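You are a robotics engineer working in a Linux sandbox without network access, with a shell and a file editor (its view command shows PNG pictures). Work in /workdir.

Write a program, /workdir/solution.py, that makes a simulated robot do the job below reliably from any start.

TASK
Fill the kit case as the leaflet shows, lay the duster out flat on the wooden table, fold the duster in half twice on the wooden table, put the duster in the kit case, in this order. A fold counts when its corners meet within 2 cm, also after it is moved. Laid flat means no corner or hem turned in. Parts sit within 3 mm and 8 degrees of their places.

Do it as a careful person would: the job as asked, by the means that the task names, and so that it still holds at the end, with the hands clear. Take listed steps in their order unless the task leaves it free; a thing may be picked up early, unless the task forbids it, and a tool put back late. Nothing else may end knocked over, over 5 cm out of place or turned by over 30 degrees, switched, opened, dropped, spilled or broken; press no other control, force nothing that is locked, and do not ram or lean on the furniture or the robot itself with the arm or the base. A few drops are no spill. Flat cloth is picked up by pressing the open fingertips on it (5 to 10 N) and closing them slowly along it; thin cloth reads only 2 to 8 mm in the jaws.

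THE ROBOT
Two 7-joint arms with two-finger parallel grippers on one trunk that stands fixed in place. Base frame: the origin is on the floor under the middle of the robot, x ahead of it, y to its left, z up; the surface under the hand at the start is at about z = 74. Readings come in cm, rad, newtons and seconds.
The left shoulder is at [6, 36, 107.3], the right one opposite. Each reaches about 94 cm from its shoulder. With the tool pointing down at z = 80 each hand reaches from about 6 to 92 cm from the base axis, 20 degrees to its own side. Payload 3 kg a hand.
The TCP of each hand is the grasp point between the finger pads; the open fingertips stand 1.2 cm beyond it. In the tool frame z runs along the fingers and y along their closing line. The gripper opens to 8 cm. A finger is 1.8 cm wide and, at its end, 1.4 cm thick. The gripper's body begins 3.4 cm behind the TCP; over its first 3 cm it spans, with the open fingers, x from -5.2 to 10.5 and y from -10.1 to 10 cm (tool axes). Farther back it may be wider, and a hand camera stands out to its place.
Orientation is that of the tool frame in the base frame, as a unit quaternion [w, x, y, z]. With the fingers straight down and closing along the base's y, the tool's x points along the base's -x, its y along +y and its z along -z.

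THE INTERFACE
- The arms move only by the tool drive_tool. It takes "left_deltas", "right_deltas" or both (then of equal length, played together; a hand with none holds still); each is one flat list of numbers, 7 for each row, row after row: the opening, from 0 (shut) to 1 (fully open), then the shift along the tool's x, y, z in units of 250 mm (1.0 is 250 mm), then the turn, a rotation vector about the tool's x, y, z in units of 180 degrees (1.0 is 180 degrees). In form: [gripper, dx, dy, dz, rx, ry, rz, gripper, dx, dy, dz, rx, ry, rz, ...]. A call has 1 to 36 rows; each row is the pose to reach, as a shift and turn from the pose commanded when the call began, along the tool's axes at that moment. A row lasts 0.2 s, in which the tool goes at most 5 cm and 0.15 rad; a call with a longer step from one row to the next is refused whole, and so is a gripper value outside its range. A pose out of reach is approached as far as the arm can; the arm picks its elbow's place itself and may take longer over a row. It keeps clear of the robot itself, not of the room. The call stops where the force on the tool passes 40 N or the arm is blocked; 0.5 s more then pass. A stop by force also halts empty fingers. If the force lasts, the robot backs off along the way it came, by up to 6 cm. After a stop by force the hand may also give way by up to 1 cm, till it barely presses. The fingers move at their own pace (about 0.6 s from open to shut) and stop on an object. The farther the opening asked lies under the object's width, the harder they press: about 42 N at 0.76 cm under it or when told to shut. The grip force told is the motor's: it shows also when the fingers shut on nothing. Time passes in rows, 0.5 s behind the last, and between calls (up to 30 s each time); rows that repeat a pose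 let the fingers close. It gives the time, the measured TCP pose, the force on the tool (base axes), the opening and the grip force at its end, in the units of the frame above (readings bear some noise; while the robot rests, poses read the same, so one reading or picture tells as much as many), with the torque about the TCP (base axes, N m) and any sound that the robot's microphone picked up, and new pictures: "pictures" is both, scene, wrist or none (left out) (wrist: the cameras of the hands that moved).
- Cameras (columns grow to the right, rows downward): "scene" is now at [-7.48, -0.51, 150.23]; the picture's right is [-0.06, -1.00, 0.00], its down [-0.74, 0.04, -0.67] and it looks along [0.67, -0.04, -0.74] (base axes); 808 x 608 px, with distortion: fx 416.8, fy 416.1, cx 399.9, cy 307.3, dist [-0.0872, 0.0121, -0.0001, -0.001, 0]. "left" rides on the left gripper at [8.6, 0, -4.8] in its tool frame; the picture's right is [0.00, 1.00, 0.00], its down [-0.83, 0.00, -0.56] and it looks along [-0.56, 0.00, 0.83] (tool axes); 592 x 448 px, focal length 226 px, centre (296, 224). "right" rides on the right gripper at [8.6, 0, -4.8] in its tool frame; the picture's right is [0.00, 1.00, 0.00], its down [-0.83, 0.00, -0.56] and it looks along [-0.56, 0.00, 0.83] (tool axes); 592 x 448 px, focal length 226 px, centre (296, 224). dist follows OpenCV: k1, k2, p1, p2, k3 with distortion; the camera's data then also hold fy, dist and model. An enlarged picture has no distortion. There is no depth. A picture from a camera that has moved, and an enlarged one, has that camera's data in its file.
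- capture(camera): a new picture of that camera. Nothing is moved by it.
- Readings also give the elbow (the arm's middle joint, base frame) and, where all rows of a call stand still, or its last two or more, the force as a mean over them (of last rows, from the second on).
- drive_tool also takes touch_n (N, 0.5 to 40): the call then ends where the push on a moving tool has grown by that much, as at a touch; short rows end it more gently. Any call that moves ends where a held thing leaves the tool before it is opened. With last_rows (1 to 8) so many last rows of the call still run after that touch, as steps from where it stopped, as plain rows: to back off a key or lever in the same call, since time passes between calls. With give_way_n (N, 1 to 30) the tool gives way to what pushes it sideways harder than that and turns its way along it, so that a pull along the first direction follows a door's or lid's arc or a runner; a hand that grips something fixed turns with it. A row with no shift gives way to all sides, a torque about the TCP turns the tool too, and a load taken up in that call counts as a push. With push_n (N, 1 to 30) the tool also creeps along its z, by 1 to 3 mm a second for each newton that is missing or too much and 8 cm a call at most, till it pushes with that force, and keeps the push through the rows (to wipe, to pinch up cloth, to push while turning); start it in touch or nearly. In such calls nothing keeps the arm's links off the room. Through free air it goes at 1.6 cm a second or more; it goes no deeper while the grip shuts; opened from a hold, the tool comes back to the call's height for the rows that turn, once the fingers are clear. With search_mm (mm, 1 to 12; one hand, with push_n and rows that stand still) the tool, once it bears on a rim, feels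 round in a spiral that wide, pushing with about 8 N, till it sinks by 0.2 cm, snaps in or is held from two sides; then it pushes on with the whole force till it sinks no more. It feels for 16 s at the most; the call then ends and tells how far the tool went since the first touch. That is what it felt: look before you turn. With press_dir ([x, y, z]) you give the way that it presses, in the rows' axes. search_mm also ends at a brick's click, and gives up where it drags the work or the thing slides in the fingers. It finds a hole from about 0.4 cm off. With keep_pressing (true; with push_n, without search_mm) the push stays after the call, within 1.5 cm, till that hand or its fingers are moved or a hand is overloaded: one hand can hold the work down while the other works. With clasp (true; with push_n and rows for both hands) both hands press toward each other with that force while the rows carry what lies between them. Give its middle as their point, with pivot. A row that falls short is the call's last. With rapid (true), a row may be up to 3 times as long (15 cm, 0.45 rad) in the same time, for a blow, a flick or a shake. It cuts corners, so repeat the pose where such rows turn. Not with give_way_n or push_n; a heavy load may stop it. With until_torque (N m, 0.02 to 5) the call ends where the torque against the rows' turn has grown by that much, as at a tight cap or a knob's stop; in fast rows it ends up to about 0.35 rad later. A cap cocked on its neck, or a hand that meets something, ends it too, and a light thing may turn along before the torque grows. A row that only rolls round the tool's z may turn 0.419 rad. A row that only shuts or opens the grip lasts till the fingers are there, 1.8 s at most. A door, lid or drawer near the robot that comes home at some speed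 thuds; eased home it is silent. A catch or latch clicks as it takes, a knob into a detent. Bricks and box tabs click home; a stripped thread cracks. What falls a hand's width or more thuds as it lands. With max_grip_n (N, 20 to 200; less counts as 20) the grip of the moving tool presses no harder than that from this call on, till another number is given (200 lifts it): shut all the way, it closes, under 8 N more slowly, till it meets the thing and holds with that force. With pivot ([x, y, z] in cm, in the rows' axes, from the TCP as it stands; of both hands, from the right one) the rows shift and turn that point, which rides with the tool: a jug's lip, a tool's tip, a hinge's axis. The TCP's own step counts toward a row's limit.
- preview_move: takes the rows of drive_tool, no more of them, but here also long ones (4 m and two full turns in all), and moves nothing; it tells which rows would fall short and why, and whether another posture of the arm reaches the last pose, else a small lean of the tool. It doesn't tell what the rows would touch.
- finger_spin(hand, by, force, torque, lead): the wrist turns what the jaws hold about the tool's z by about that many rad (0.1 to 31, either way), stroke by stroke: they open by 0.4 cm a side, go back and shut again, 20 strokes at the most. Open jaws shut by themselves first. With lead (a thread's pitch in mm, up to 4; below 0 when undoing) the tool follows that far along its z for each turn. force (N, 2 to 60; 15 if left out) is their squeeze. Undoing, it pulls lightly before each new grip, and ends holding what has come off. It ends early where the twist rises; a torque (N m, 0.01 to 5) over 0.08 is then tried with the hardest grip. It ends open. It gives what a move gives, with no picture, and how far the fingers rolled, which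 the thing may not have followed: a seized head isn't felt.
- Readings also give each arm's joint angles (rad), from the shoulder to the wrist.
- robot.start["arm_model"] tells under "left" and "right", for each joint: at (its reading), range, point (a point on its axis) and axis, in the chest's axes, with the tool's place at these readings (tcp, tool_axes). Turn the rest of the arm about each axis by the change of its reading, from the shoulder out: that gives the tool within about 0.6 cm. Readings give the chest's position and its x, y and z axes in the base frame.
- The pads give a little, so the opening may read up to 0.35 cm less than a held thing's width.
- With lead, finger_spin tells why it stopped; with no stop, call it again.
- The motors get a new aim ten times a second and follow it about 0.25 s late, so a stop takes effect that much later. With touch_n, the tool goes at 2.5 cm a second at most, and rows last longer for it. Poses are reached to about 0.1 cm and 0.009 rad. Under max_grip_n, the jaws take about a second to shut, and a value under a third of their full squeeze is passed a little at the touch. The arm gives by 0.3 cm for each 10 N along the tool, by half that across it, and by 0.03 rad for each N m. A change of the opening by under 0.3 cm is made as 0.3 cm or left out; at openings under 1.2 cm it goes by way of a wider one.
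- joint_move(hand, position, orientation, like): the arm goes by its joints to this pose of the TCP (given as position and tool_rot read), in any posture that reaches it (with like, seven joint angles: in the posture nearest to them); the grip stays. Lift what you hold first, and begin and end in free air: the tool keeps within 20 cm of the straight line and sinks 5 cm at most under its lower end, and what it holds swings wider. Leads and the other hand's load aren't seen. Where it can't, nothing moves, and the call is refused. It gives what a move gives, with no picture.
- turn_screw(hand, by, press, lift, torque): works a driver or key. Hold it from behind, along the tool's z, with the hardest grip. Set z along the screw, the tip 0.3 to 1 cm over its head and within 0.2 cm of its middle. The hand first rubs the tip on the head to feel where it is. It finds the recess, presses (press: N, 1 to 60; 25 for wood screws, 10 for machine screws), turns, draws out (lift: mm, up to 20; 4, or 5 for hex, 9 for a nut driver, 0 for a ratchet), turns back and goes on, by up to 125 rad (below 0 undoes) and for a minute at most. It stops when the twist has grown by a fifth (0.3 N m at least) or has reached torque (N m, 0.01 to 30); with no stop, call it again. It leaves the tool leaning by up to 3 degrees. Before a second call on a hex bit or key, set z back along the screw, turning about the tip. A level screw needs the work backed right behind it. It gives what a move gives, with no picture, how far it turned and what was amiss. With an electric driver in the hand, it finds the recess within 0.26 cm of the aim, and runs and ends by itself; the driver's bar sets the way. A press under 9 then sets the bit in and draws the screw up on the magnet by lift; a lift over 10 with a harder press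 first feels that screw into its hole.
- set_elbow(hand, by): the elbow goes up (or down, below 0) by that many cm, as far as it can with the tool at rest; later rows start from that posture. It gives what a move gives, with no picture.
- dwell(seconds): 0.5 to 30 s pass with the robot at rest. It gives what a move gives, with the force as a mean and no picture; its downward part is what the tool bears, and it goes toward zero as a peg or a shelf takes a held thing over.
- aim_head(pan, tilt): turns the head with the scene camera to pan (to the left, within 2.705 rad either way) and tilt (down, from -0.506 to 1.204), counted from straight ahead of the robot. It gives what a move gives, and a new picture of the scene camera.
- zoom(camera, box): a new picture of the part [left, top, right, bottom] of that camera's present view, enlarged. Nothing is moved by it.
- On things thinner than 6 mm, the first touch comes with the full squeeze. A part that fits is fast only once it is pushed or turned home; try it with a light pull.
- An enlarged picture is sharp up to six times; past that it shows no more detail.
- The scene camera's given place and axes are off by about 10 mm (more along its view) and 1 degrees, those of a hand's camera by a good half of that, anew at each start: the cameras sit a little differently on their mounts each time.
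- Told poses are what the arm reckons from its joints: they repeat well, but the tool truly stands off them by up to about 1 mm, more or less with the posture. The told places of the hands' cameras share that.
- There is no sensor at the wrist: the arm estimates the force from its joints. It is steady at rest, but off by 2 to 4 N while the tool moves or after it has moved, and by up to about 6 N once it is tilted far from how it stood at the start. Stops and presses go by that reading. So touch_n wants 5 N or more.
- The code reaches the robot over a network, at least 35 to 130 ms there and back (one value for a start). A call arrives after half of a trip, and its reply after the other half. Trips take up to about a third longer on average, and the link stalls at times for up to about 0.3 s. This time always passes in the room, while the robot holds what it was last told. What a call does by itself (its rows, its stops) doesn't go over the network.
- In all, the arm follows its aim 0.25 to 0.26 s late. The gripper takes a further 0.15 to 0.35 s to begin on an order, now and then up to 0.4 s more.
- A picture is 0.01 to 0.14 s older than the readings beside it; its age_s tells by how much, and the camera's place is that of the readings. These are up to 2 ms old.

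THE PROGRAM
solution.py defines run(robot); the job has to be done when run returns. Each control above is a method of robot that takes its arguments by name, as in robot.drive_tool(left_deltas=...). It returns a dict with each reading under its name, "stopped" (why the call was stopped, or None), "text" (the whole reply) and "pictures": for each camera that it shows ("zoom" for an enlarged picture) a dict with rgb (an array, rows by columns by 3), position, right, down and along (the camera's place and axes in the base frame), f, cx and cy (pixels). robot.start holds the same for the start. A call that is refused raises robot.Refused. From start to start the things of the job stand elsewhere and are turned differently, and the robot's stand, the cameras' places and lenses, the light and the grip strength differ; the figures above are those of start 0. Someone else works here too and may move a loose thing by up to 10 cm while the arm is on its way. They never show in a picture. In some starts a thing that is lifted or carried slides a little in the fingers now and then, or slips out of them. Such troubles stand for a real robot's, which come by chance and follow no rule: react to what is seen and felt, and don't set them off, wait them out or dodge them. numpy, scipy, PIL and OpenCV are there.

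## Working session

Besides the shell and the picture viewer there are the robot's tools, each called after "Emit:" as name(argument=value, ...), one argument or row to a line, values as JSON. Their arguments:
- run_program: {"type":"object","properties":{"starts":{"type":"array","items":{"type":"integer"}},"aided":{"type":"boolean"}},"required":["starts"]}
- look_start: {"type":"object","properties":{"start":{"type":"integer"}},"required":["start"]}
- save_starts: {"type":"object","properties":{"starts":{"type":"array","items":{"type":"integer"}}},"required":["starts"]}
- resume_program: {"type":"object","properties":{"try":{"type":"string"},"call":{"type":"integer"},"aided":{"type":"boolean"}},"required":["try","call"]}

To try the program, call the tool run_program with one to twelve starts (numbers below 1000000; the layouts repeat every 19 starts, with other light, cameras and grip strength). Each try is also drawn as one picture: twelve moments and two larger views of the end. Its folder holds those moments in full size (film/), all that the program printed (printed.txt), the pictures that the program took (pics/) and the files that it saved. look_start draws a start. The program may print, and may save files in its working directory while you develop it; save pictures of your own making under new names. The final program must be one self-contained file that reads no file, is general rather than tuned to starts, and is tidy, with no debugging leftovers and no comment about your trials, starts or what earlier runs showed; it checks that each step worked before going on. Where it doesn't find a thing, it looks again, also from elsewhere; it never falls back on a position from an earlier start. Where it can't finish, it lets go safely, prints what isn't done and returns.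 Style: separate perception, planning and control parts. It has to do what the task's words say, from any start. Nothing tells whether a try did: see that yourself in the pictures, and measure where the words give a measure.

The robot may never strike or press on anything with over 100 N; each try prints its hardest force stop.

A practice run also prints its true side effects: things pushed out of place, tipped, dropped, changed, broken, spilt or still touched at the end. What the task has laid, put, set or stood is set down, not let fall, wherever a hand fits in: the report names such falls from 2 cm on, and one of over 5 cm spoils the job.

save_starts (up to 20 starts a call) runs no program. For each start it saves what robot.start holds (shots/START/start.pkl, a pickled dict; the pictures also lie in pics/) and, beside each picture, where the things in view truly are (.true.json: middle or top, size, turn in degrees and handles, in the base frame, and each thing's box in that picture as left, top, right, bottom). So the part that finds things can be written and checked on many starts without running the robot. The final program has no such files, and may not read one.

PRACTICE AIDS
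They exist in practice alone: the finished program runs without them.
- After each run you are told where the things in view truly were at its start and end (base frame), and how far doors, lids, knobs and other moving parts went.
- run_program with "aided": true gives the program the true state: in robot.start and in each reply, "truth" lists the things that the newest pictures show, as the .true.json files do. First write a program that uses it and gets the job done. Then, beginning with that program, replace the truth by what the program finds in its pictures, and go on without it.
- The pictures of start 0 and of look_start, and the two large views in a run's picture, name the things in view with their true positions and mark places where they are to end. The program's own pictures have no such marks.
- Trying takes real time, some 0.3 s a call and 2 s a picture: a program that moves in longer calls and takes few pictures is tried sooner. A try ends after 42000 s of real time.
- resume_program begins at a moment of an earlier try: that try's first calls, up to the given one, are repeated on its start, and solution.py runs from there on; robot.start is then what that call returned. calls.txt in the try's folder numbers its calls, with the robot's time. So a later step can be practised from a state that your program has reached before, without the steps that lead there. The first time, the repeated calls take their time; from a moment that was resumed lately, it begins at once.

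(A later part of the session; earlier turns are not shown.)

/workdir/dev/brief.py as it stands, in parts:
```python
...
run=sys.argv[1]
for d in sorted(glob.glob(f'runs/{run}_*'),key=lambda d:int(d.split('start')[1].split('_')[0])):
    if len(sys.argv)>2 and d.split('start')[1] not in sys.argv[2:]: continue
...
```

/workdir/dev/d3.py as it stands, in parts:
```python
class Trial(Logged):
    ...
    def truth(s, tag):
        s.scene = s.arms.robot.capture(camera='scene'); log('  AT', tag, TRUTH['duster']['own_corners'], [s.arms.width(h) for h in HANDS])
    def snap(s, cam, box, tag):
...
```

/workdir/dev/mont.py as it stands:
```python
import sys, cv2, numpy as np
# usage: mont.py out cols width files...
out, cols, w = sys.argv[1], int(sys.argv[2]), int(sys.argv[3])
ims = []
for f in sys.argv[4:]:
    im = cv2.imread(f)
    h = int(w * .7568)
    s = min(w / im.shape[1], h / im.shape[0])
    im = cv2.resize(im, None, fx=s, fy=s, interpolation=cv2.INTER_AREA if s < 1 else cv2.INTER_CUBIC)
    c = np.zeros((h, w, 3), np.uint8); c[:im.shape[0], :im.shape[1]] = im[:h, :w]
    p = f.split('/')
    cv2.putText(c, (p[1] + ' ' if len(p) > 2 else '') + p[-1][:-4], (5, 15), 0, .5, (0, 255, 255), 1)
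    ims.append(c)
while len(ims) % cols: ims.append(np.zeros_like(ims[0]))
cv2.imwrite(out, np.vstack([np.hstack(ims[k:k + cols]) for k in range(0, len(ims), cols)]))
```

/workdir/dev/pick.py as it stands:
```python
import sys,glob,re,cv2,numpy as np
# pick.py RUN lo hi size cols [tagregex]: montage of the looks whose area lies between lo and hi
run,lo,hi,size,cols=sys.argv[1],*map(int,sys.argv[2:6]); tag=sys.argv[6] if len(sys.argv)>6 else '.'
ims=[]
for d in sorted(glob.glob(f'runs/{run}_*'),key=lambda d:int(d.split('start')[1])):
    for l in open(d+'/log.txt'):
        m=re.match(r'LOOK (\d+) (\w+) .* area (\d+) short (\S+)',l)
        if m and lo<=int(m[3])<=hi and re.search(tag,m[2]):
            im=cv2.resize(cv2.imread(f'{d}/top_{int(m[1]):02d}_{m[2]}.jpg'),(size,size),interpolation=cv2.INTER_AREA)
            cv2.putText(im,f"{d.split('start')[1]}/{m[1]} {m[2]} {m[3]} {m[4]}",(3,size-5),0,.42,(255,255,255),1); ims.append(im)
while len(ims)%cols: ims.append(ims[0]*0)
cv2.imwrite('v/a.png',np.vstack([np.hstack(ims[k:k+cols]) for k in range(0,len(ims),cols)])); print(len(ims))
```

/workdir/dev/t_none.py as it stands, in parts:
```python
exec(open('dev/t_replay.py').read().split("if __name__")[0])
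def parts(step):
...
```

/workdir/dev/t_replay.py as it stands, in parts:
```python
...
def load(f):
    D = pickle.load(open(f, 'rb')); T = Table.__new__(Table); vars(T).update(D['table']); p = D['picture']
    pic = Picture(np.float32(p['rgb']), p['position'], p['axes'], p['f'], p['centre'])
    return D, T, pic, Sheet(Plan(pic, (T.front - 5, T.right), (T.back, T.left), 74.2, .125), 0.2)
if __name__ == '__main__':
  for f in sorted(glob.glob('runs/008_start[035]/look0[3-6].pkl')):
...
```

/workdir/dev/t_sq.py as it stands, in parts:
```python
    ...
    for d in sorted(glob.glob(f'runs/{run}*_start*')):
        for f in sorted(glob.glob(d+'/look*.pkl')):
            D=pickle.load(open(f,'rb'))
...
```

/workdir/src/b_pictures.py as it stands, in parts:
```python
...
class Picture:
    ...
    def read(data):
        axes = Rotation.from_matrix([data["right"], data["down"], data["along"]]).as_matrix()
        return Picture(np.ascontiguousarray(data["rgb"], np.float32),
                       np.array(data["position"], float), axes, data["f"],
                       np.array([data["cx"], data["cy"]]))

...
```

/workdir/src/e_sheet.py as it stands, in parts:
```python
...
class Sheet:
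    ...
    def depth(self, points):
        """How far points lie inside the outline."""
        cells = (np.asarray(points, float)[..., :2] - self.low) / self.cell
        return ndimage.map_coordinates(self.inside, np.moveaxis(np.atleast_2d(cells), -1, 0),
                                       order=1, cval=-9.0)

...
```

```bash
cd /workdir && python3 dev/brief.py 066 | sed -E 's/\{fold1 [^}]*\[ ?([^]]*)\]\}/{F1 \1}/g' | cut -c1-900
```

```text
1 [1:212] dr:l.55 [2:349] to:l.18,r.22 [3:673] aw:l.3,r.26 [4:917] to:l.22,r.3 [5:948] aw:l.26,r.3 [6:980/2.1] sm [7:1047/1.2] sm [8:1051/1.2] to:l.18,r.26 [9:982/2.1] sm [10:1032/1.5] sm [11:1048/1.2] to:l.22,r.26 [12:981/2.1] sm [13:1032/1.4] sm [14:1047/1.2] to:l.18,r.3 [15:986/2.0] sm [16:1039/1.4] sm [17:1046/1.2] to:l.18,r.26 [18:987/1.9] sm [19:1031/1.4] sm [20:1048/1.2] to:l.18,r.26 [21:992/1.9] sm [22:1035/1.4] sm [23:1054/1.2] to:l.22,r.26
2 [1:223] dr:l.58 [2:261] to:l.48,r.54 [3:365] aw:l.31,r.34 [4:450] aw:l.75,r.75 [5:537] to:l.27,r1.05 [6:803] pv !the force on the tool passed! aw:l.27,r.0 aw:r.0 [7:211] dr:l.48 [8:289] to:l.34,r.34 [9:423] dr:l.41 [10:328] !the force on the tool passed! to:l.37,r.27 [11:375] to:l.31,r.27 [12:881] aw:l.24,r.27 [13:1031/1.8] sm [14:1097/0.3] fo1:r.31,l.27 [15:545] {F1 1.3 32.8 28.3 32.9 28.2 5.9} fo2:l.48,r.37 [16:317] {fold2 [18.6 16.7 17. 19.5] 317 [0.9 6. 1.5 5.4 2. 5.9]}
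3 [1:222] dr:l.52 [2:478] to:l.37,r.3 [3:568] aw:l.26,r.28 [4:951/2.7] aw:l.5,r.0 aw:r.0 [5:924] to:l.34,r.19 [6:1010/2.3] sm [7:1092/0.7] fo1:r.3,l.28 [8:560] {F1 1. 33.7 33.3 33.7 33.3 1.6} fo2:l.4,r.34 [9:281] {fold2 [16. 16.6 16.1 18.2] 281 [0.7 2. 2.1 1.6 1.8 1.8]} dr:l.31 [10:412] to:l.3,r.28 [11:440] to:l.44,r.0 to:r.25 [12:474] to:l.4,r.28 [13:462] aw:l.29,r.29 [14:857] to:l.28,r.17 [15:962/2.8] to:l.29,r.26 [16:942] pv pv jm jm pv pv NP [17:942] aw:l.19,r.46 [18:993/2.9] to:l.24,r.25
4 [1:243] dr:l.26 [2:481] to:l.17,r.26 [3:411] aw:l.26,r.26 [4:702] to:l.2,r.23 [5:1003/2.3] sm !the force on the tool passed! [6:1062/1.0] sm !the force on the tool passed! [7:1083/0.5] fo1:r.23,l.23 [8:561] {F1 0.6 34.1 33.3 33.8 33.1 1. } fo2:l.41,r.35 [9:287] {fold2 [17. 16.3 17.3 16.8] 287 [0.4 1.3 0.6 1.1 0.4 1.1]} dr:l.0 dr:l.32 [10:304] to:l.32,r.35 [11:341] to:l.43,r.26 [12:334] dr:l.46 [13:284] to:l.41,r.38 [14:370] aw:l.2,r.26 [15:553] to:l.29,r.23 [16:630] to:l.26,r.35 [17:683] to:l.29,r.46 [18:687] aw:l.0,r.29 aw:l.0 [19:654] aw:l.35,r.23
5 [1:201] dr:l.32 [2:488] to:l.29,r.21 [3:478] aw:l.23,r.17 [4:1065/1.0] sm [5:1106/0.3] fo1:r.25,l.25 [6:558] {F1 1. 33.7 33.8 33.5 33.7 0.9} pv fo2:l.36,r.34 [7:296] {fold2 [16.7 16.3 18.1 17.7] 296 [5.3 1. 2.7 5.6 7.1 1.9]} dr:l.23 [8:399] to:l.27,r.17 [9:669] aw:l.17,r.25 [10:1055/1.2] sm [11:1095/0.4] fo1:r.23,l.23 [12:558] {F1 1.2 34.2 33.8 33.6 33.3 1.3} pv fo2:l.4,r.29 [13:279] {fold2 [16.9 16.4 16.6 16.5] 279 [1. 4.6 0.9 4.3 0.5 4.2]} [14:242] [15:242] dr:l.0 dr:l.3 [16:368] to:l.25,r.0 to:r.44 [17:436] to:l.27,r.47 [18:480] to:l.32,r.42 [19:462] aw:l.27,r.49 [20:684] aw:l.29,r.0 aw:r.0
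6 [1:236] dr:l.35 [2:435] to:l.38,r.26 [3:510] aw:l.42,r.22 [4:675] to:l.22,r.38 [5:945] aw:l.19,r.26 [6:955/2.1] to:l.19,r.32 [7:942] aw:l.22,r.32 [8:1062/1.1] sm [9:1109/0.2] fo1:r.26,l.26 [10:556] {F1 0.7 33.9 33.7 33.4 33.2 0.8} pv fo2:l.38,r.35 [11:282] {fold2 [17.1 16. 16.5 17.3] 282 [0.7 1.8 0.9 1.1 0.9 1.3]} [12:276] [13:275] dr:l.03 dr:l.35 [14:346] to:l.32,r.35 [15:375] aw:l.38,r.26 [16:515] aw:l.38,r.29 [17:512] to:l.32,r.19 [18:699] aw:l.26,r.35
8 [1:244] dr:l.54 [2:404] to:l.45,r.29 [3:435] aw:l.26,r.29 [4:759] to:l.19,r.26 [5:747] aw:l.26,r.26 [6:888] aw:l.35,r.29 [7:844] to:l.22,r.29 [8:921] aw:l.32,r.26 [9:1016/2.0] sm [10:1078/1.2] sm [11:1094/1.2] to:l.26,r.0 to:r.0 [12:977/2.7] sm [13:1072/1.5] sm [14:1092/1.5] to:l.19,r.26 [15:910] to:l.19,r.35 [16:829] aw:l.0,r.35 aw:l.19 [17:901] dr:l.29 [18:366] to:l.32,r.29
11 [1:242] dr:l.35 [2:429] to:l.63,r.63 [3:397] to:l.45,r.28 [4:494] aw:l.24,r.24 [5:951/2.5] to:l.21,r.24 [6:1056/1.2] sm [7:1106/0.2] fo1:r.28,l.28 [8:561] {F1 1.5 33.8 33.8 33.4 33.4 0.7} fo2:l.53,r.38 [9:279] {fold2 [16.9 16.6 16.3 16.6] 279 [1.3 1.8 1.8 2.5 1.8 1.2]} [10:284] [11:284]
12 [1:228] dr:l.55 [2:409] !the force on the tool passed! to:l.6,r.25 [3:393] to:l.51,r.28 [4:483] to:l.28,r.3 [5:690] aw:l.23,r.32 [6:792] to:l.23,r.3 [7:721] aw:l.23,r.18 [8:1035/1.9] sm [9:1099/0.4] fo1:r.3,l.28 [10:555] {F1 1.4 34. 32.9 33.7 32.6 1.3} pv fo2:l.44,r.48 jm [11:289] {fold2 [14.7 16.5 19.4 17.4] 289 [1. 2.7 4.9 2.1 4.3 5.5]} dr:l.28 [12:372] to:l1.27,r.39 [13:508] aw:l.16,r.35 [14:1000/2.3] sm [15:1092/0.3] fo1:r.3,l.28 [16:583] {F1 5.1 36. 33.3 33.3 30.6 2.7}
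13 [1:217] dr:l.43 [2:455] to:l.25,r.36 [3:519] aw:l.32,r.18 [4:850] to:l.32,r.29 [5:863] aw:l.18,r.25 [6:1030/1.4] sm [7:1103/0.4] fo1:r.25,l.29 [8:554] {F1 33.1 33.7 0.9 1.6 33.1 33.6} pv fo2:l.43,r.4 jm [9:291] {fold2 [17.9 16.1 16.2 18.1] 291 [8.2 8.8 7.4 0.9 2.3 2.4]} dr:l.0 dr:l.36 [10:271] to:l.43,r1.15 [11:369] aw:l.5,r.22 [12:485] to:l.32,r.29 [13:977/2.3] sm [14:1060/1.8] sm [15:1070/1.4] aw:l.25,r.29 [16:1001/2.0] sm [17:1077/0.8] fo1:r.29,l.29 [18:552] {F1 33.6 33.5 0.8 0.7 33.2 33.1} fo2:l.43,r.4 [19:274] {fold2 [16.4 16.1 16.7 16.8] 274 [0.7 0.9 0.8 0.4 0.9 0.8]} [20:266] jm [21:276]
15 [1:235] dr:l.3 [2:346] to:l.38,r.32 [3:361] to:l.43,r.62 [4:409] aw:l.3,r.35 [5:887] aw:l.24,r.27 [6:1025/1.6] sm jm [7:1100/0.5] fo1:r.3,l.3 [8:552] {F1 0.4 34.2 33.2 33.8 32.8 1. } fo2:l1.19,r.35 [9:338] {fold2 [27.6 15.2 14.7 25.4] 338 [11.9 14.9 2.6 3.1 9.5 12.4]} dr:l.0 dr:l.22 [10:457] to:l.27,r.24 [11:437] to:l.3,r.46 [12:454] dr:l.22 [13:398] to:l.38,r.27 [14:480] dr:l.43 [15:379] to:l.38,r.27 [16:289] aw:l.3,r.19 !the held thing left the tool;! CF [17:140] dr:l.76
17 [1:222] dr:l.34 [2:397] to:l.39,r.25 [3:313] to:l.45,r.28 [4:492] aw:l.2,r1.26 [5:846] aw:l.25,r.17 [6:1062/1.4] sm jm [7:1105/1.2] sm jm [8:1107/1.2] aw:l.22,r.22 [9:989/2.6] sm [10:1089/1.0] fo1:r.25,l.25 [11:555] {F1 33.1 33. 1.5 2.8 32.7 32.6} fo2:l.39,r.34 [12:308] {fold2 [18.2 16.6 18.6 16.4] 308 [2.8 4.4 2.6 2.1 0.4 2.3]} dr:l.25 [13:358] to:l.39,r.22 [14:372] to:l.76,r.45 [15:374] dr:l.5 [16:305] to:l.39,r.0 to:r.14 [17:505] to:l.28,r.31 [18:683] aw:l.25,r.22
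```

```bash
cd /workdir && for s in 11 6; do echo "== $s"; grep -A45 "^FOLDED fold2" runs/066_start$s/log.txt | head -36 | cut -c1-215; done
```

```text
== 11
FOLDED fold2 [16.9 16.6 16.3 16.6] 279 [1.3 1.8 1.8 2.5 1.8 1.2]
   #211 t=405.2 r4  r [ 27.93 -52.01 114.04] a=[0 0 0] F=[2 1 0] w=7.98 e=-16 
   #213 t=407.8 r8  l [49.19  1.56 81.06] a=[0 0 0] F=[-1  0 -1] w=6.47 e=0 
   #214 t=408.6 r1  l [48.94  1.65 78.66] a=[0 0 0] F=[0 0 0] w=6.47 e=0 
   #215 t=409.6 r2  l [48.97  1.66 76.29] a=[0 0 0] F=[2 0 0] w=6.47 e=0 
   #216 t=415.1 r24 {'push_n': 5.0, 'press_dir': [0.0019999960000080456, 0.001999996000008, 0.9999960000079999]} l [38.45  1.61 75.6 ] a=[0 0 0] F=[2 0 4] w=6.47 e=0 
   #217 t=416.3 r3  l [38.36  1.68 80.74] a=[0 0 0] F=[ 1 -1 -3] w=6.47 e=0 
   #218 t=417.3 r2  l [38.4   1.69 88.03] a=[0 0 0] F=[ 1  0 -1] w=6.47 e=0 
   #220 t=418.9 set_elbow right -5 
   #221 t=421.7 r7  l [ 50.16   2.03 116.02] a=[ 0 20  0] F=[0 0 0] w=7.94 e=0 | r [ 39.13 -40.17 109.94] a=[0 0 0] F=[0 1 0] w=7.98 e=3 
LOOK 10 stow t 421.7 call 223 area 284 short 10.1 ([[33.4, 9.8, 75.5], [34.5, 10.3, 73.9], [32.0, 9.6, 76.0], [32.1, 9.3, 74.6]], 0.27, 76.2)
  hems [(10.7, [31.7, 9.4], [48.3, -6.6])]
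   #225 t=424.8 r4  r [ 28.07 -51.98 113.96] a=[0 0 0] F=[1 2 1] w=7.98 e=-5 
   #227 t=427.4 r9  l [38.23  1.63 80.94] a=[0 8 0] F=[ 0 -1  0] w=6.47 e=-1 
   #228 t=428.2 r1  l [38.21  1.56 78.85] a=[0 8 0] F=[1 0 0] w=6.47 e=-1 
   #229 t=429.2 r2  l [38.24  1.61 76.42] a=[0 8 0] F=[ 0  0 -1] w=6.47 e=-1 
   #230 t=431.9 r10 {'push_n': 5.0, 'press_dir': [-0.13959255200002407, 0.005982537942858171, 0.9901909556574849]} l [38.99  1.59 75.68] a=[0 8 0] F=[-3  0  5] w=6.47 e=-1 
   #231 t=433.1 r3  l [39.03  1.69 80.78] a=[0 8 0] F=[ 1 -1 -2] w=6.47 e=-1 
   #232 t=434.1 r2  l [39.05  1.63 88.05] a=[0 8 0] F=[1 0 0] w=6.47 e=0 
   #234 t=437.1 r7  l [ 50.16   2.03 115.99] a=[ 0 20  0] F=[ 0 -1  0] w=7.94 e=0 | r [ 39.08 -39.99 110.11] a=[0 0 0] F=[1 0 0] w=7.98 e=3 
LOOK 11 stow t 437.1 call 236 area 284 short 10.1 ([[34.2, 9.8, 75.8], [35.1, 10.3, 74.1], [32.9, 9.5, 76.5], [32.8, 9.2, 75.1]], 0.27, 76.7)
  hems []
   #238 t=440.7 r10  l [ 34.24  42.06 111.82] a=[-1  0  0] F=[ 0  0 -1] w=7.94 e=14 
   #240 t=445.0 r13  r [35.42 10.57 83.32] a=[ 32   0 -38] F=[0 0 0] w=7.98 e=-13 
   #242 t=446.7 set_elbow right -6 
   #243 t=451.8 r19 {'touch_n': 10} r [35.3  10.68 74.29] a=[ 32   0 -38] F=[1 1 1] w=7.98 e=-6 
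   #244 t=455.1 r13  r [35.34  4.73 77.96] a=[ 32   0 -38] F=[0 1 0] w=7.98 e=-6 
   #245 t=457.9 r9  r [33.87  7.29 76.97] a=[ 32   0 -38] F=[0 0 0] w=0.32 e=-6 
   #246 t=460.3 r9  r [35.11  5.06 77.87] a=[ 32   0 -38] F=[0 0 0] w=7.03 e=-6 
   #247 t=463.7 r14  r [35.31 10.66 74.37] a=[ 32   0 -38] F=[ 1 -1  0] w=7.94 e=-6 
   #248 t=465.8 r7  r [35.4  10.69 83.47] a=[ 32   0 -38] F=[1 0 0] w=7.94 e=-5 
   #250 t=466.9 r1  r [35.13 10.61 83.35] a=[ 26   0 -38] F=[ 1  1 -1] w=7.94 e=-5 
   #252 t=471.3 r18 {'touch_n': 10} r [35.13 10.56 74.45] a=[ 26   0 -38] F=[1 1 1] w=7.94 e=-6 
   #253 t=474.5 r13  r [35.07  4.6  77.95] a=[ 26   0 -38] F=[0 2 0] w=7.94 e=-6 
   #254 t=477.6 r9  r [33.81  7.29 76.99] a=[ 26   0 -38] F=[1 0 0] w=0.0 e=-6 
   #255 t=480.2 r9  r [34.99  5.05 77.84] a=[ 26   0 -38] F=[ 0  0 -1] w=7.03 e=-6 
== 6
FOLDED fold2 [17.1 16.  16.5 17.3] 282 [0.7 1.8 0.9 1.1 0.9 1.3]
   #258 t=476.3 set_elbow right -6 
   #259 t=477.7 r4  r [ 27.99 -42.04 113.95] a=[0 0 0] F=[-1  1  0] w=7.97 e=-12 
   #261 t=480.1 r8  l [53.53  3.52 81.05] a=[0 0 0] F=[1 1 1] w=6.46 e=-2 
   #262 t=480.8 r1  l [53.62  3.65 78.72] a=[0 0 0] F=[0 0 2] w=6.46 e=-2 
   #263 t=481.8 r2  l [53.69  3.55 76.23] a=[0 0 0] F=[-1  1  1] w=6.46 e=-2 
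   #264 t=487.0 r23 {'push_n': 5.0, 'press_dir': [0.0039959640363236475, 0.004003963964324322, 0.9999840001439986]} l [43.34  3.57 75.6 ] a=[0 0 0] F=[2 1 5] w=6.46 e=-2 
   #265 t=488.1 r3  l [43.27  3.63 80.75] a=[0 0 0] F=[-1  0  0] w=6.46 e=-2 
   #266 t=489.1 r2  l [43.37  3.56 88.04] a=[0 0 0] F=[ 0 -2 -1] w=6.46 e=-1 
   #268 t=490.1 set_elbow right -8 
   #269 t=492.9 r7  l [ 54.97   3.73 116.01] a=[ 0 20  0] F=[0 1 1] w=7.97 e=-1 | r [ 43.99 -38.11 110.06] a=[0 0 0] F=[-2 -1  1] w=7.97 e=-3 
LOOK 12 stow t 492.9 call 271 area 276 short 10.3 ([[37.3, 12.3, 73.9], [37.8, 12.1, 74.2], [38.9, 11.6, 73.8], [37.6, 11.5, 73.5]], 0.25, 76.4)
  hems []
   #273 t=496.2 r10  l [ 33.96  41.94 111.94] a=[0 0 0] F=[ 1 -1  1] w=7.97 e=16 
   #275 t=499.5 r13  r [40.05 13.22 83.41] a=[ 32   0 -38] F=[0 0 1] w=7.97 e=-7 
   #277 t=504.7 r19 {'touch_n': 10} r [40.19 13.27 74.42] a=[ 32   0 -38] F=[-1  0  2] w=7.97 e=-7 
   #278 t=507.8 r13  r [40.2   7.24 77.99] a=[ 32   0 -38] F=[ 0  0 -1] w=7.97 e=-7 
   #279 t=510.5 r9  r [38.61  9.75 76.96] a=[ 32   0 -38] F=[0 0 1] w=0.42 e=-7 
   #280 t=518.1 r35  r [ 62.3  -35.33 102.26] a=[45 13  0] F=[0 1 0] w=0.38 e=-2 
   #281 t=523.7 r25  r [ 50.6  -24.08  77.2 ] a=[ 45  13 -15] F=[-1  0  4] w=0.42 e=-6 
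   #282 t=526.5 r11  r [ 47.2  -20.57  83.24] a=[45  7  0] F=[-1  1  0] w=3.97 e=-5 
   #283 t=527.5 r2  r [ 47.18 -20.6   88.03] a=[45  7  0] F=[-1  0  0] w=3.97 e=-2 
   #285 t=528.9 set_elbow left 7 
   #286 t=531.0 r8  l [ 34.02  42.04 112.  ] a=[0 0 0] F=[-1  0  1] w=7.97 e=7 | r [ 55.1  -29.1  115.99] a=[ 0 20  0] F=[-1  1  0] w=7.97 e=0 
LOOK 13 stow t 531.0 call 288 area 275 short 10.3 ([[48.1, -19.7, 75.3], [48.7, -19.7, 75.4], [48.6, -20.3, 74.5], [48.0, -20.5, 74.6]], 0.26, 76.9)
  hems []
STOWED True [16.7 16.1 16.4 16.9] 275 [0.6 1.1 1.1 1.1 1.3 0.6]
   #290 t=534.0 r7  r [ 27.94 -41.9  113.89] a=[0 0 0] F=[-1  2  2] w=7.97 e=5 
   #292 t=538.3 r17  l [ 50.97 -22.89  84.12] a=[-67   0   0] F=[-1  1  0] w=4.48 e=3 
   #293 t=539.4 r2  l [ 51.13 -22.86  78.79] a=[-67   0   0] F=[0 0 3] w=4.48 e=3 
   #294 t=540.3 r2  l [ 51.12 -22.9   76.33] a=[-67   0   0] F=[-1  0  2] w=4.48 e=3 
   #295 t=548.9 r11 {'push_n': 7.0, 'press_dir': [0.007782007758001433, -0.0027307045217666985, 0.9999659912257362], 'max_grip_n': 30} l [ 51.2  -22.96  76.13] a=[-67   0   0] F=[-1 -1  7] w=0.06 e=3 
   #296 t=549.7 r1 {'max_grip_n': 200} l [ 51.08 -22.82  76.31] a=[-67   0   0] F=[-1 -1  1] w=0.03 e=3 
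PINCH drag 0.0 {'left': 0.03} [(4.5, 7.0, [-67, 0, 0], 48, 0.85)]
   #297 t=550.6 r2  l [ 51.13 -22.85  83.99] a=[-67   0   0] F=[ 0  0 -1] w=0.03 e=3 
   #299 t=552.0 r1  l [ 51.04 -22.86  84.05] a=[-67   0   0] F=[0 0 2] w=4.51 e=3 
```

```bash
cd /workdir && python3 dev/mont.py v/a.png 6 260 $(ls runs/066_start1/z_*hang* runs/066_start1/z_*shaken* | sort | sed -n 5,16p) $(ls runs/066_start8/z_*hang* runs/066_start8/z_*shaken* | sort | sed -n 5,16p)
```

```text
(no output)
```

View /workdir/v/a.png

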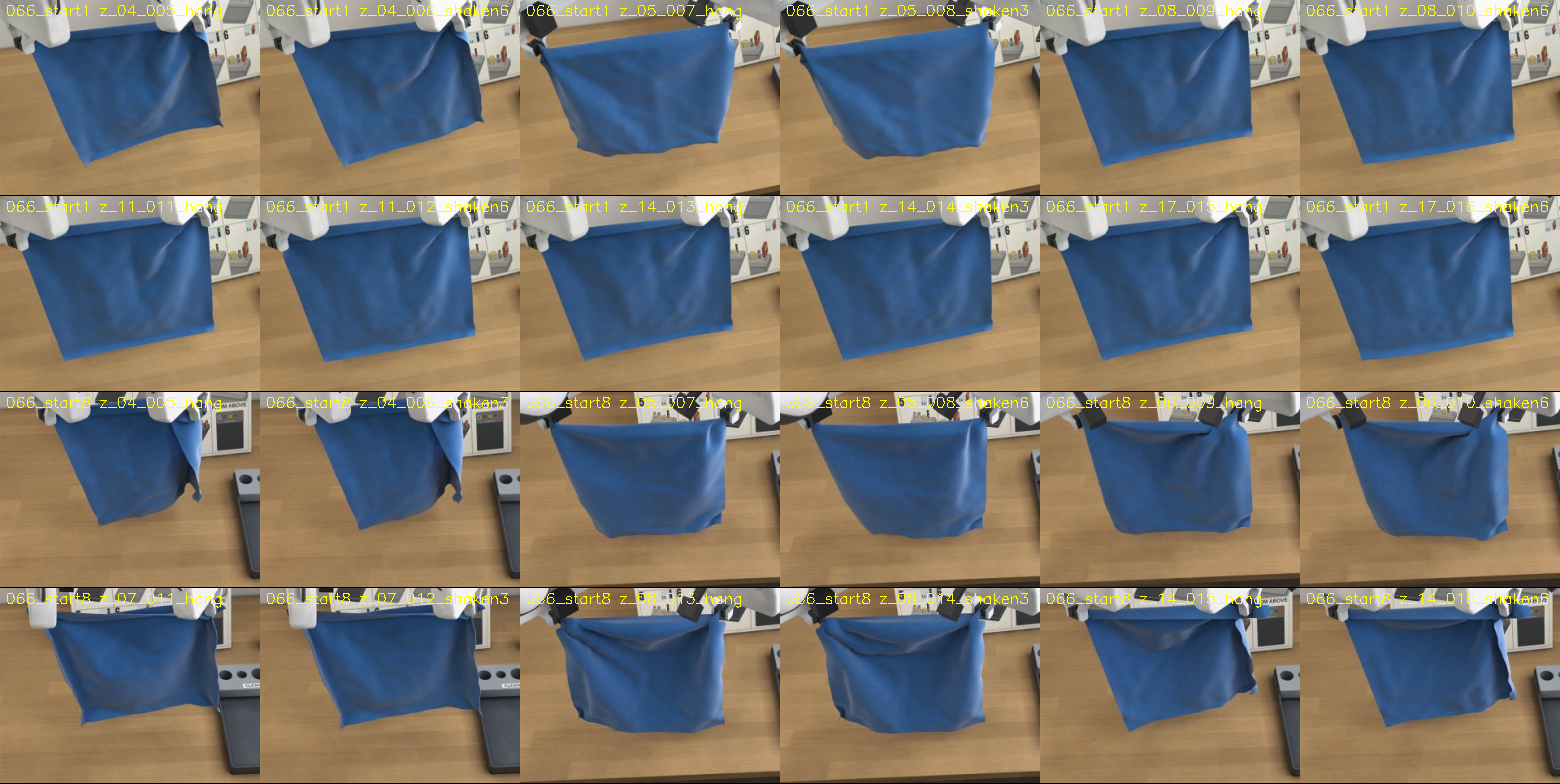

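```bash
cd /workdir && cat dev/t_replay.py | head -20; cat > dev/t_tuck.py <<'E'
import sys
runs=sys.argv[1:]; sys.argv=['x']
exec(open('dev/t_replay.py').read().split("if __name__")[0])
from collections import Counter, defaultdict
rows=[]
for run in runs:
  for d in sorted(glob.glob(f'runs/{run}_*'),key=lambda d:int(d.split('start')[1])):
    prev=None
    for f in sorted(glob.glob(d+'/look*.pkl')):
        D,T,pic,s=load(f)
        if not s.found or not D['truth']: prev=None; continue
        c=np.array(D['truth']['own_corners']); dep=s.depth(c)
        cur=dict(c=c,dep=dep,area=s.area,tag=D['tag'],f=f[5:-4].replace('start','').replace('look',''),face=np.sign(np.cross(c[2,:2]-c[0,:2],c[3,:2]-c[1,:2])))
        if prev and s.area>780 and D['tag'] in('toward','away','smooth'):
            o=np.argsort(c[:,0]); held,trail=(o[:2],o[2:]) if D['tag']!='away' else (o[2:],o[:2])
            held=held[np.argsort(-c[held,1])]; trail=trail[np.argsort(-c[trail,1])]
            g=lambda I:' '.join(f"{max(prev['dep'][i],0):4.1f}>{max(dep[i],0):3.1f}" for i in I)
            print(f"{cur['f']:10s} {D['tag']:6s} {'FLIP' if prev['face']!=cur['face'] else '    '} {prev['area']:5.0f}>{s.area:5.0f} held {g(held)} | trail {g(trail)}")
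        prev=cur
E
python3 dev/t_tuck.py 054 065 066 2>/dev/null > v/tuck.txt; wc -l v/tuck.txt; grep -v smooth v/tuck.txt | sort -k2,2 -k3,3 | cut -c1-100
```

```text
import pickle, glob, time, sys
exec(''.join(open(f).read() for f in sorted(glob.glob('src/*.py'))))
np.set_printoptions(precision=1, suppress=True, linewidth=200)
def load(f):
    D = pickle.load(open(f, 'rb')); T = Table.__new__(Table); vars(T).update(D['table']); p = D['picture']
    pic = Picture(np.float32(p['rgb']), p['position'], p['axes'], p['f'], p['centre'])
    return D, T, pic, Sheet(Plan(pic, (T.front - 5, T.right), (T.back, T.left), 74.2, .125), 0.2)
if __name__ == '__main__':
  for f in sorted(glob.glob('runs/008_start[035]/look0[3-6].pkl')):
    D, T, pic, s = load(f); H = hems(s); t0 = time.time(); out = None
    if H:
        _, a, b = H[0]
        ch = {h: [pinch_choices(h, s, T, fixtures(T), t, bearing(b.place - a.place)) for t in (a, b)] for h in HANDS}
        pp = pair_pinches(ch, np.array([T.front + 18, 5]))
        out = pp and [(p.shut.position[:2], p.pose.angles[:2]) for p in pp.values()] + [round(arms_gap(pp['left'].shut, pp['right'].shut), 1)]
    print(f[9:], round(s.area), round(shortfall(s), 1), out, round(time.time() - t0, 1))
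176 v/tuck.txt
054_2/06   away          456>  832 held  0.0>0.0  0.9>0.0 | trail  0.0>0.0  0.0>0.6
066_3/14   away          462>  857 held  0.8>1.1  0.0>0.0 | trail  0.0>0.0  1.1>0.0
065_0/04   away          475> 1067 held  0.0>0.0  0.0>0.0 | trail  0.0>0.0  0.0>0.0
066_5/04   away          478> 1065 held  0.0>0.0  0.0>0.0 | trail  0.0>0.0  0.1>0.0
065_7/04   away          523> 1059 held  0.0>0.0  0.0>0.0 | trail  0.0>0.0  0.3>0.0
054_0/04   away          530>  872 held  0.5>0.0  0.0>0.0 | trail  0.1>2.7  2.3>0.0
054_6/04   away          531> 1046 held  0.0>0.0  0.0>0.4 | trail  0.0>0.0  0.0>0.0
065_1/06   away          549> 1028 held  0.0>0.0  0.0>0.0 | trail  0.2>0.0  0.0>2.0
066_3/04   away          568>  951 held  0.0>0.0  0.0>0.0 | trail  4.1>0.0  0.0>0.0
065_5/04   away          594> 1067 held  0.2>0.1  0.0>0.6 | trail  0.0>0.0  3.4>0.0
054_3/04   away          638> 1057 held  0.0>0.0  0.0>0.0 | trail  3.1>0.0  0.0>0.0
065_9/05   away          666>  791 held  0.2>0.1  0.6>0.1 | trail  7.6>3.0  4.2>0.0
066_5/10   away          669> 1055 held  0.1>0.2  0.0>0.0 | trail  0.0>0.0  3.7>0.0
066_1/04   away          674>  917 held  0.7>0.6  0.0>0.0 | trail  8.2>0.0  3.1>1.2
065_8/04   away          678> 1051 held  0.0>0.0  0.0>0.0 | trail  5.0>0.0  0.0>0.0
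054_5/04   away          680> 1070 held  0.5>0.7  0.0>0.0 | trail  0.1>0.0  1.9>0.0
065_2/06   away          714>  784 held  0.0>0.0  0.0>0.0 | trail  0.0>0.0  1.7>0.1
066_8/06   away          747>  888 held  0.0>0.0  0.0>0.0 | trail  0.0>2.9  1.1>0.5
054_9/08   away          757>  851 held  2.2>1.4  0.0>0.0 | trail  0.0>0.8  0.0>0.0
054_7/05   away          774>  939 held  0.0>0.3  0.0>0.0 | trail  3.4>4.2  4.5>0.0
065_2/08   away          795>  870 held  0.3>0.0  0.0>0.0 | trail  0.0>0.0  0.7>0.7
066_8/17   away          829>  901 held  0.0>0.5  1.0>0.4 | trail  0.0>0.8  0.0>0.6
054_9/09   away          851>  884 held  0.0>0.0  0.0>0.0 | trail  1.4>1.6  0.8>0.4
066_2/13   away          882> 1031 held  0.0>0.0  0.0>0.4 | trail  3.6>0.0  0.0>0.0
054_9/10   away          884>  884 held  0.0>0.0  0.0>0.0 | trail  1.6>1.6  0.4>0.4
066_8/07   away          888>  844 held  0.0>0.0  0.0>0.0 | trail  2.9>0.1  0.5>0.4
054_1/09   away          890>  929 held  0.0>0.3  0.0>0.0 | trail  0.0>0.0  0.9>0.0
054_0/10   away          898> 1007 held  0.0>0.0  0.0>0.0 | trail  0.0>0.0  3.3>0.0
054_0/07   away          901>  882 held  0.0>0.0  0.0>0.0 | trail  3.2>3.4  0.0>0.0
065_9/07   away          910> 1051 held  0.2>0.0  0.0>0.0 | trail  0.0>0.0  0.0>0.0
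066_8/09   away          921> 1016 held  0.0>0.0  0.5>0.7 | trail  0.0>0.4  2.3>0.0
065_1/14   away          924>  935 held  0.0>0.0  0.1>0.7 | trail  0.0>0.0  0.0>0.0
065_3/05   away          927> 1056 held  0.0>0.0  0.0>0.0 | trail  0.6>0.0  0.0>0.0
065_1/15   away          935>  936 held  0.0>0.0  0.7>0.7 | trail  0.0>0.0  0.0>0.0
066_3/17   away          942>  942 held  0.0>0.0  3.1>3.1 | trail  0.0>0.0  0.0>0.0
066_3/18   away          942>  993 held  0.0>0.0  3.1>3.6 | trail  0.0>0.0  0.0>0.0
066_6/08   away          942> 1062 held  0.0>0.0  0.0>0.0 | trail  0.1>0.0  0.0>0.0
066_6/06   away          945>  956 held  0.5>0.0  0.0>0.0 | trail  0.0>0.0  0.0>0.0
066_1/06   away          948>  980 held  0.3>0.0  0.0>0.1 | trail  0.0>0.0  0.0>0.0
066_3/05   away          951>  924 held  0.0>0.0  0.0>0.0 | trail  0.0>0.0  0.0>0.0
054_1/12   away         1017> 1033 held  0.0>0.4  0.0>0.5 | trail  0.0>4.1  0.0>0.0
065_1/07   away         1028> 1030 held  0.0>0.0  0.0>0.0 | trail  2.0>0.0  0.0>0.0
066_2/06   toward        538>  803 held  0.0>0.6  0.0>0.0 | trail  0.3>0.0  4.8>4.2
054_1/05   toward        569>  882 held  0.0>0.0  0.0>0.0 | trail  1.9>0.5  3.5>0.0
065_3/09   toward        652> 1034 held  0.0>0.0  0.0>0.0 | trail  0.0>0.0  1.9>0.0
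066_6/05   toward        675>  945 held  0.0>0.0  0.0>0.0 | trail  5.2>0.5  0.1>0.0
066_4/05   toward        702> 1004 held  0.0>0.0  0.0>0.0 | trail  9.5>0.0  0.0>0.3
065_2/07   toward        784>  795 held  0.0>0.0  0.1>0.7 | trail  0.0>0.3  0.0>0.0
065_9/06   toward        791>  910 held  0.0>0.2  0.1>0.0 | trail  3.0>0.0  0.1>0.0
065_2/10   toward        820>  907 held  0.1>0.0  0.0>0.1 | trail  0.0>0.1  0.5>0.0
066_8/08   toward        844>  921 held  0.1>0.0  0.4>0.0 | trail  0.0>0.5  0.0>2.3
066_3/15   toward        857>  962 held  0.0>0.0  0.0>0.0 | trail  1.1>0.0  0.0>0.0
065_2/09   toward        870>  820 held  0.0>0.0  0.7>0.5 | trail  0.0>0.1  0.0>0.0
054_1/08   toward        890>  890 held  0.0>0.0  0.9>0.9 | trail  0.0>0.0  0.0>0.0
065_2/11   toward        907>  836 held  0.0>0.0  0.1>0.0 | trail  0.1>0.3  0.0>0.0
066_8/16   toward        910>  829 held  0.1>0.0  0.0>0.0 | trail  0.1>0.0  1.0>1.0
066_1/05   toward        917>  948 held  0.0>0.0  1.2>0.0 | trail  0.6>0.3  0.0>0.0
066_3/06   toward        924> 1010 held  0.0>0.0  0.0>0.0 | trail  0.0>0.0  0.0>0.0
066_6/07   toward        956>  942 held  0.0>0.0  0.0>0.1 | trail  0.0>0.0  0.0>0.0
066_3/16   toward        962>  942 held  0.0>0.0  0.0>0.0 | trail  0.0>0.0  0.0>3.1
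066_1/18   toward       1046>  987 held  0.0>0.0  0.0>0.0 | trail  0.2>0.2  0.1>0.2
066_1/15   toward       1047>  986 held  0.0>0.0  0.0>0.0 | trail  0.2>0.2  0.2>0.2
066_1/12   toward       1048>  981 held  0.0>0.0  0.0>0.0 | trail  0.2>0.2  0.3>0.2
066_1/21   toward       1048>  992 held  0.0>0.0  0.0>0.0 | trail  0.2>0.1  0.2>0.2
054_1/07   toward       1049>  890 held  0.0>0.0  0.0>0.9 | trail  0.2>0.0  0.0>0.0
065_1/10   toward       1051>  996 held  0.0>0.0  0.0>0.0 | trail  0.0>0.0  0.0>0.5
066_1/09   toward       1051>  982 held  0.0>0.0  0.0>0.0 | trail  0.0>0.1  0.2>0.2
065_1/13   toward       1054>  924 held  0.0>0.0  0.0>0.0 | trail  0.0>0.0  0.0>0.1
066_8/15   toward       1092>  910 held  0.6>0.1  0.0>0.0 | trail  0.0>0.1  1.5>1.0
066_8/12   toward       1094>  977 held  0.8>0.6  0.0>0.0 | trail  0.0>0.0  1.1>1.5
065_9/10   toward       1099> 1051 held  0.0>0.0  0.0>0.0 | trail  0.0>0.0  0.0>0.0
065_3/04   toward FLIP   552>  927 held  0.0>0.6  0.0>0.0 | trail  0.0>0.0  0.0>0.0
066_2/12   toward FLIP   375>  882 held  0.1>3.6  0.0>0.0 | trail  0.0>0.0  0.1>0.0
066_15/05  away          409>  887 held  0.1>2.2  0.0>4.6 | trail  0.0>0.0  0.0>1.7
065_11/04  away          469>  884 held  0.0>0.0  1.4>0.4 | trail  0.0>0.0  0.0>0.0
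066_17/05  away          492>  846 held  0.0>0.0  0.1>1.3 | trail  0.4>0.0  0.0>1.4
066_11/05  away          494>  951 held  0.0>0.0  0.0>0.0 | trail  0.0>0.0  0.0>0.0
066_12/14  away          508> 1001 held  0.0>0.0  0.0>0.0 | trail  0.0>0.0  0.0>0.0
066_13/04  away          520>  851 held  0.0>0.0  0.0>0.1 | trail  3.4>0.0  0.0>0.0
054_17/04  away          571>  930 held  0.0>0.0  0.0>0.0 | trail  0.0>0.0  0.0>0.0
066_12/06  away          690>  792 held  0.0>0.0  0.0>0.0 | trail  0.0>0.0  0.4>1.0
066_12/08  away          721> 1036 held  0.0>0.0  0.0>0.0 | trail  2.2>0.0  0.0>0.0
065_10/10  away          773>  933 held  0.0>0.0  0.0>0.1 | trail  0.0>0.0  0.0>0.0
066_17/06  away          846> 1062 held  0.0>0.0  0.0>0.2 | trail  1.4>0.0  1.3>0.0
066_13/06  away          863> 1030 held  0.0>0.0  0.0>0.0 | trail  0.1>0.0  0.0>0.0
066_15/06  away          887> 1025 held  0.0>0.0  2.2>0.2 | trail  1.7>0.0  4.6>0.0
065_10/12  away          921> 1082 held  0.0>0.0  0.2>0.1 | trail  0.0>0.0  0.0>0.0
065_11/07  away          955> 1029 held  0.3>0.2  0.4>0.3 | trail  0.0>0.0  0.0>2.0
054_17/07  away         1001> 1031 held  0.0>0.0  0.0>0.0 | trail  0.0>0.0  0.0>0.0
065_11/08  away         1029> 1017 held  0.0>0.0  0.2>0.0 | trail  2.0>2.1  0.3>0.0
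066_13/16  away         1070> 1001 held  0.0>0.0  0.0>0.1 | trail  0.0>0.0  0.2>0.0
066_17/09  away         1107>  989 held  0.0>0.0  0.0>0.0 | trail  0.0>0.1  0.1>0.0
054_18/10  toward        372>  845 held  0.0>0.0  4.4>4.9 | trail  0.0>0.0  0.0>0.0
066_13/13  toward        485>  977 held  0.0>0.2  0.0>0.0 | trail  0.0>0.0  0.0>0.7
054_18/03  toward        517>  910 held  3.6>2.9  0.0>0.0 | trail  0.0>4.1  5.5>0.0
066_13/05  toward        851>  863 held  0.0>0.0  0.0>0.0 | trail  0.0>0.1  0.1>0.0
065_11/05  toward        884>  912 held  0.0>0.0  0.0>0.0 | trail  0.4>0.0  0.0>0.2
065_11/06  toward        912>  955 held  0.0>0.0  0.0>0.0 | trail  0.0>0.3  0.2>0.4
065_10/11  toward        933>  921 held  0.0>0.0  0.0>0.0 | trail  0.0>0.0  0.1>0.2
065_11/13  toward        939>  880 held  0.0>0.0  0.0>0.0 | trail  2.0>1.1  0.4>0.2
066_11/06  toward        951> 1056 held  0.0>0.0  0.0>0.0 | trail  0.0>0.0  0.0>0.1
065_11/09  toward       1017> 1003 held  0.0>0.0  0.0>0.0 | trail  2.1>0.7  0.0>0.0
065_11/12  toward       1107>  939 held  0.0>0.0  0.0>0.0 | trail  0.7>2.0  0.0>0.4
054_12/08  toward FLIP   717>  912 held  0.0>0.0  0.0>0.0 | trail  0.0>0.0  6.7>0.0
054_12/11  toward FLIP   933>  881 held  0.0>0.0  0.0>0.0 | trail  0.0>0.0  0.0>4.2
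054_15/04  toward FLIP   736> 1064 held  0.0>0.0  0.0>0.0 | trail  0.0>0.0  4.5>0.0
```

```bash
cd /workdir && python3 dev/pick.py 066 780 975 250 6 'away|toward'
```

```text
30
```

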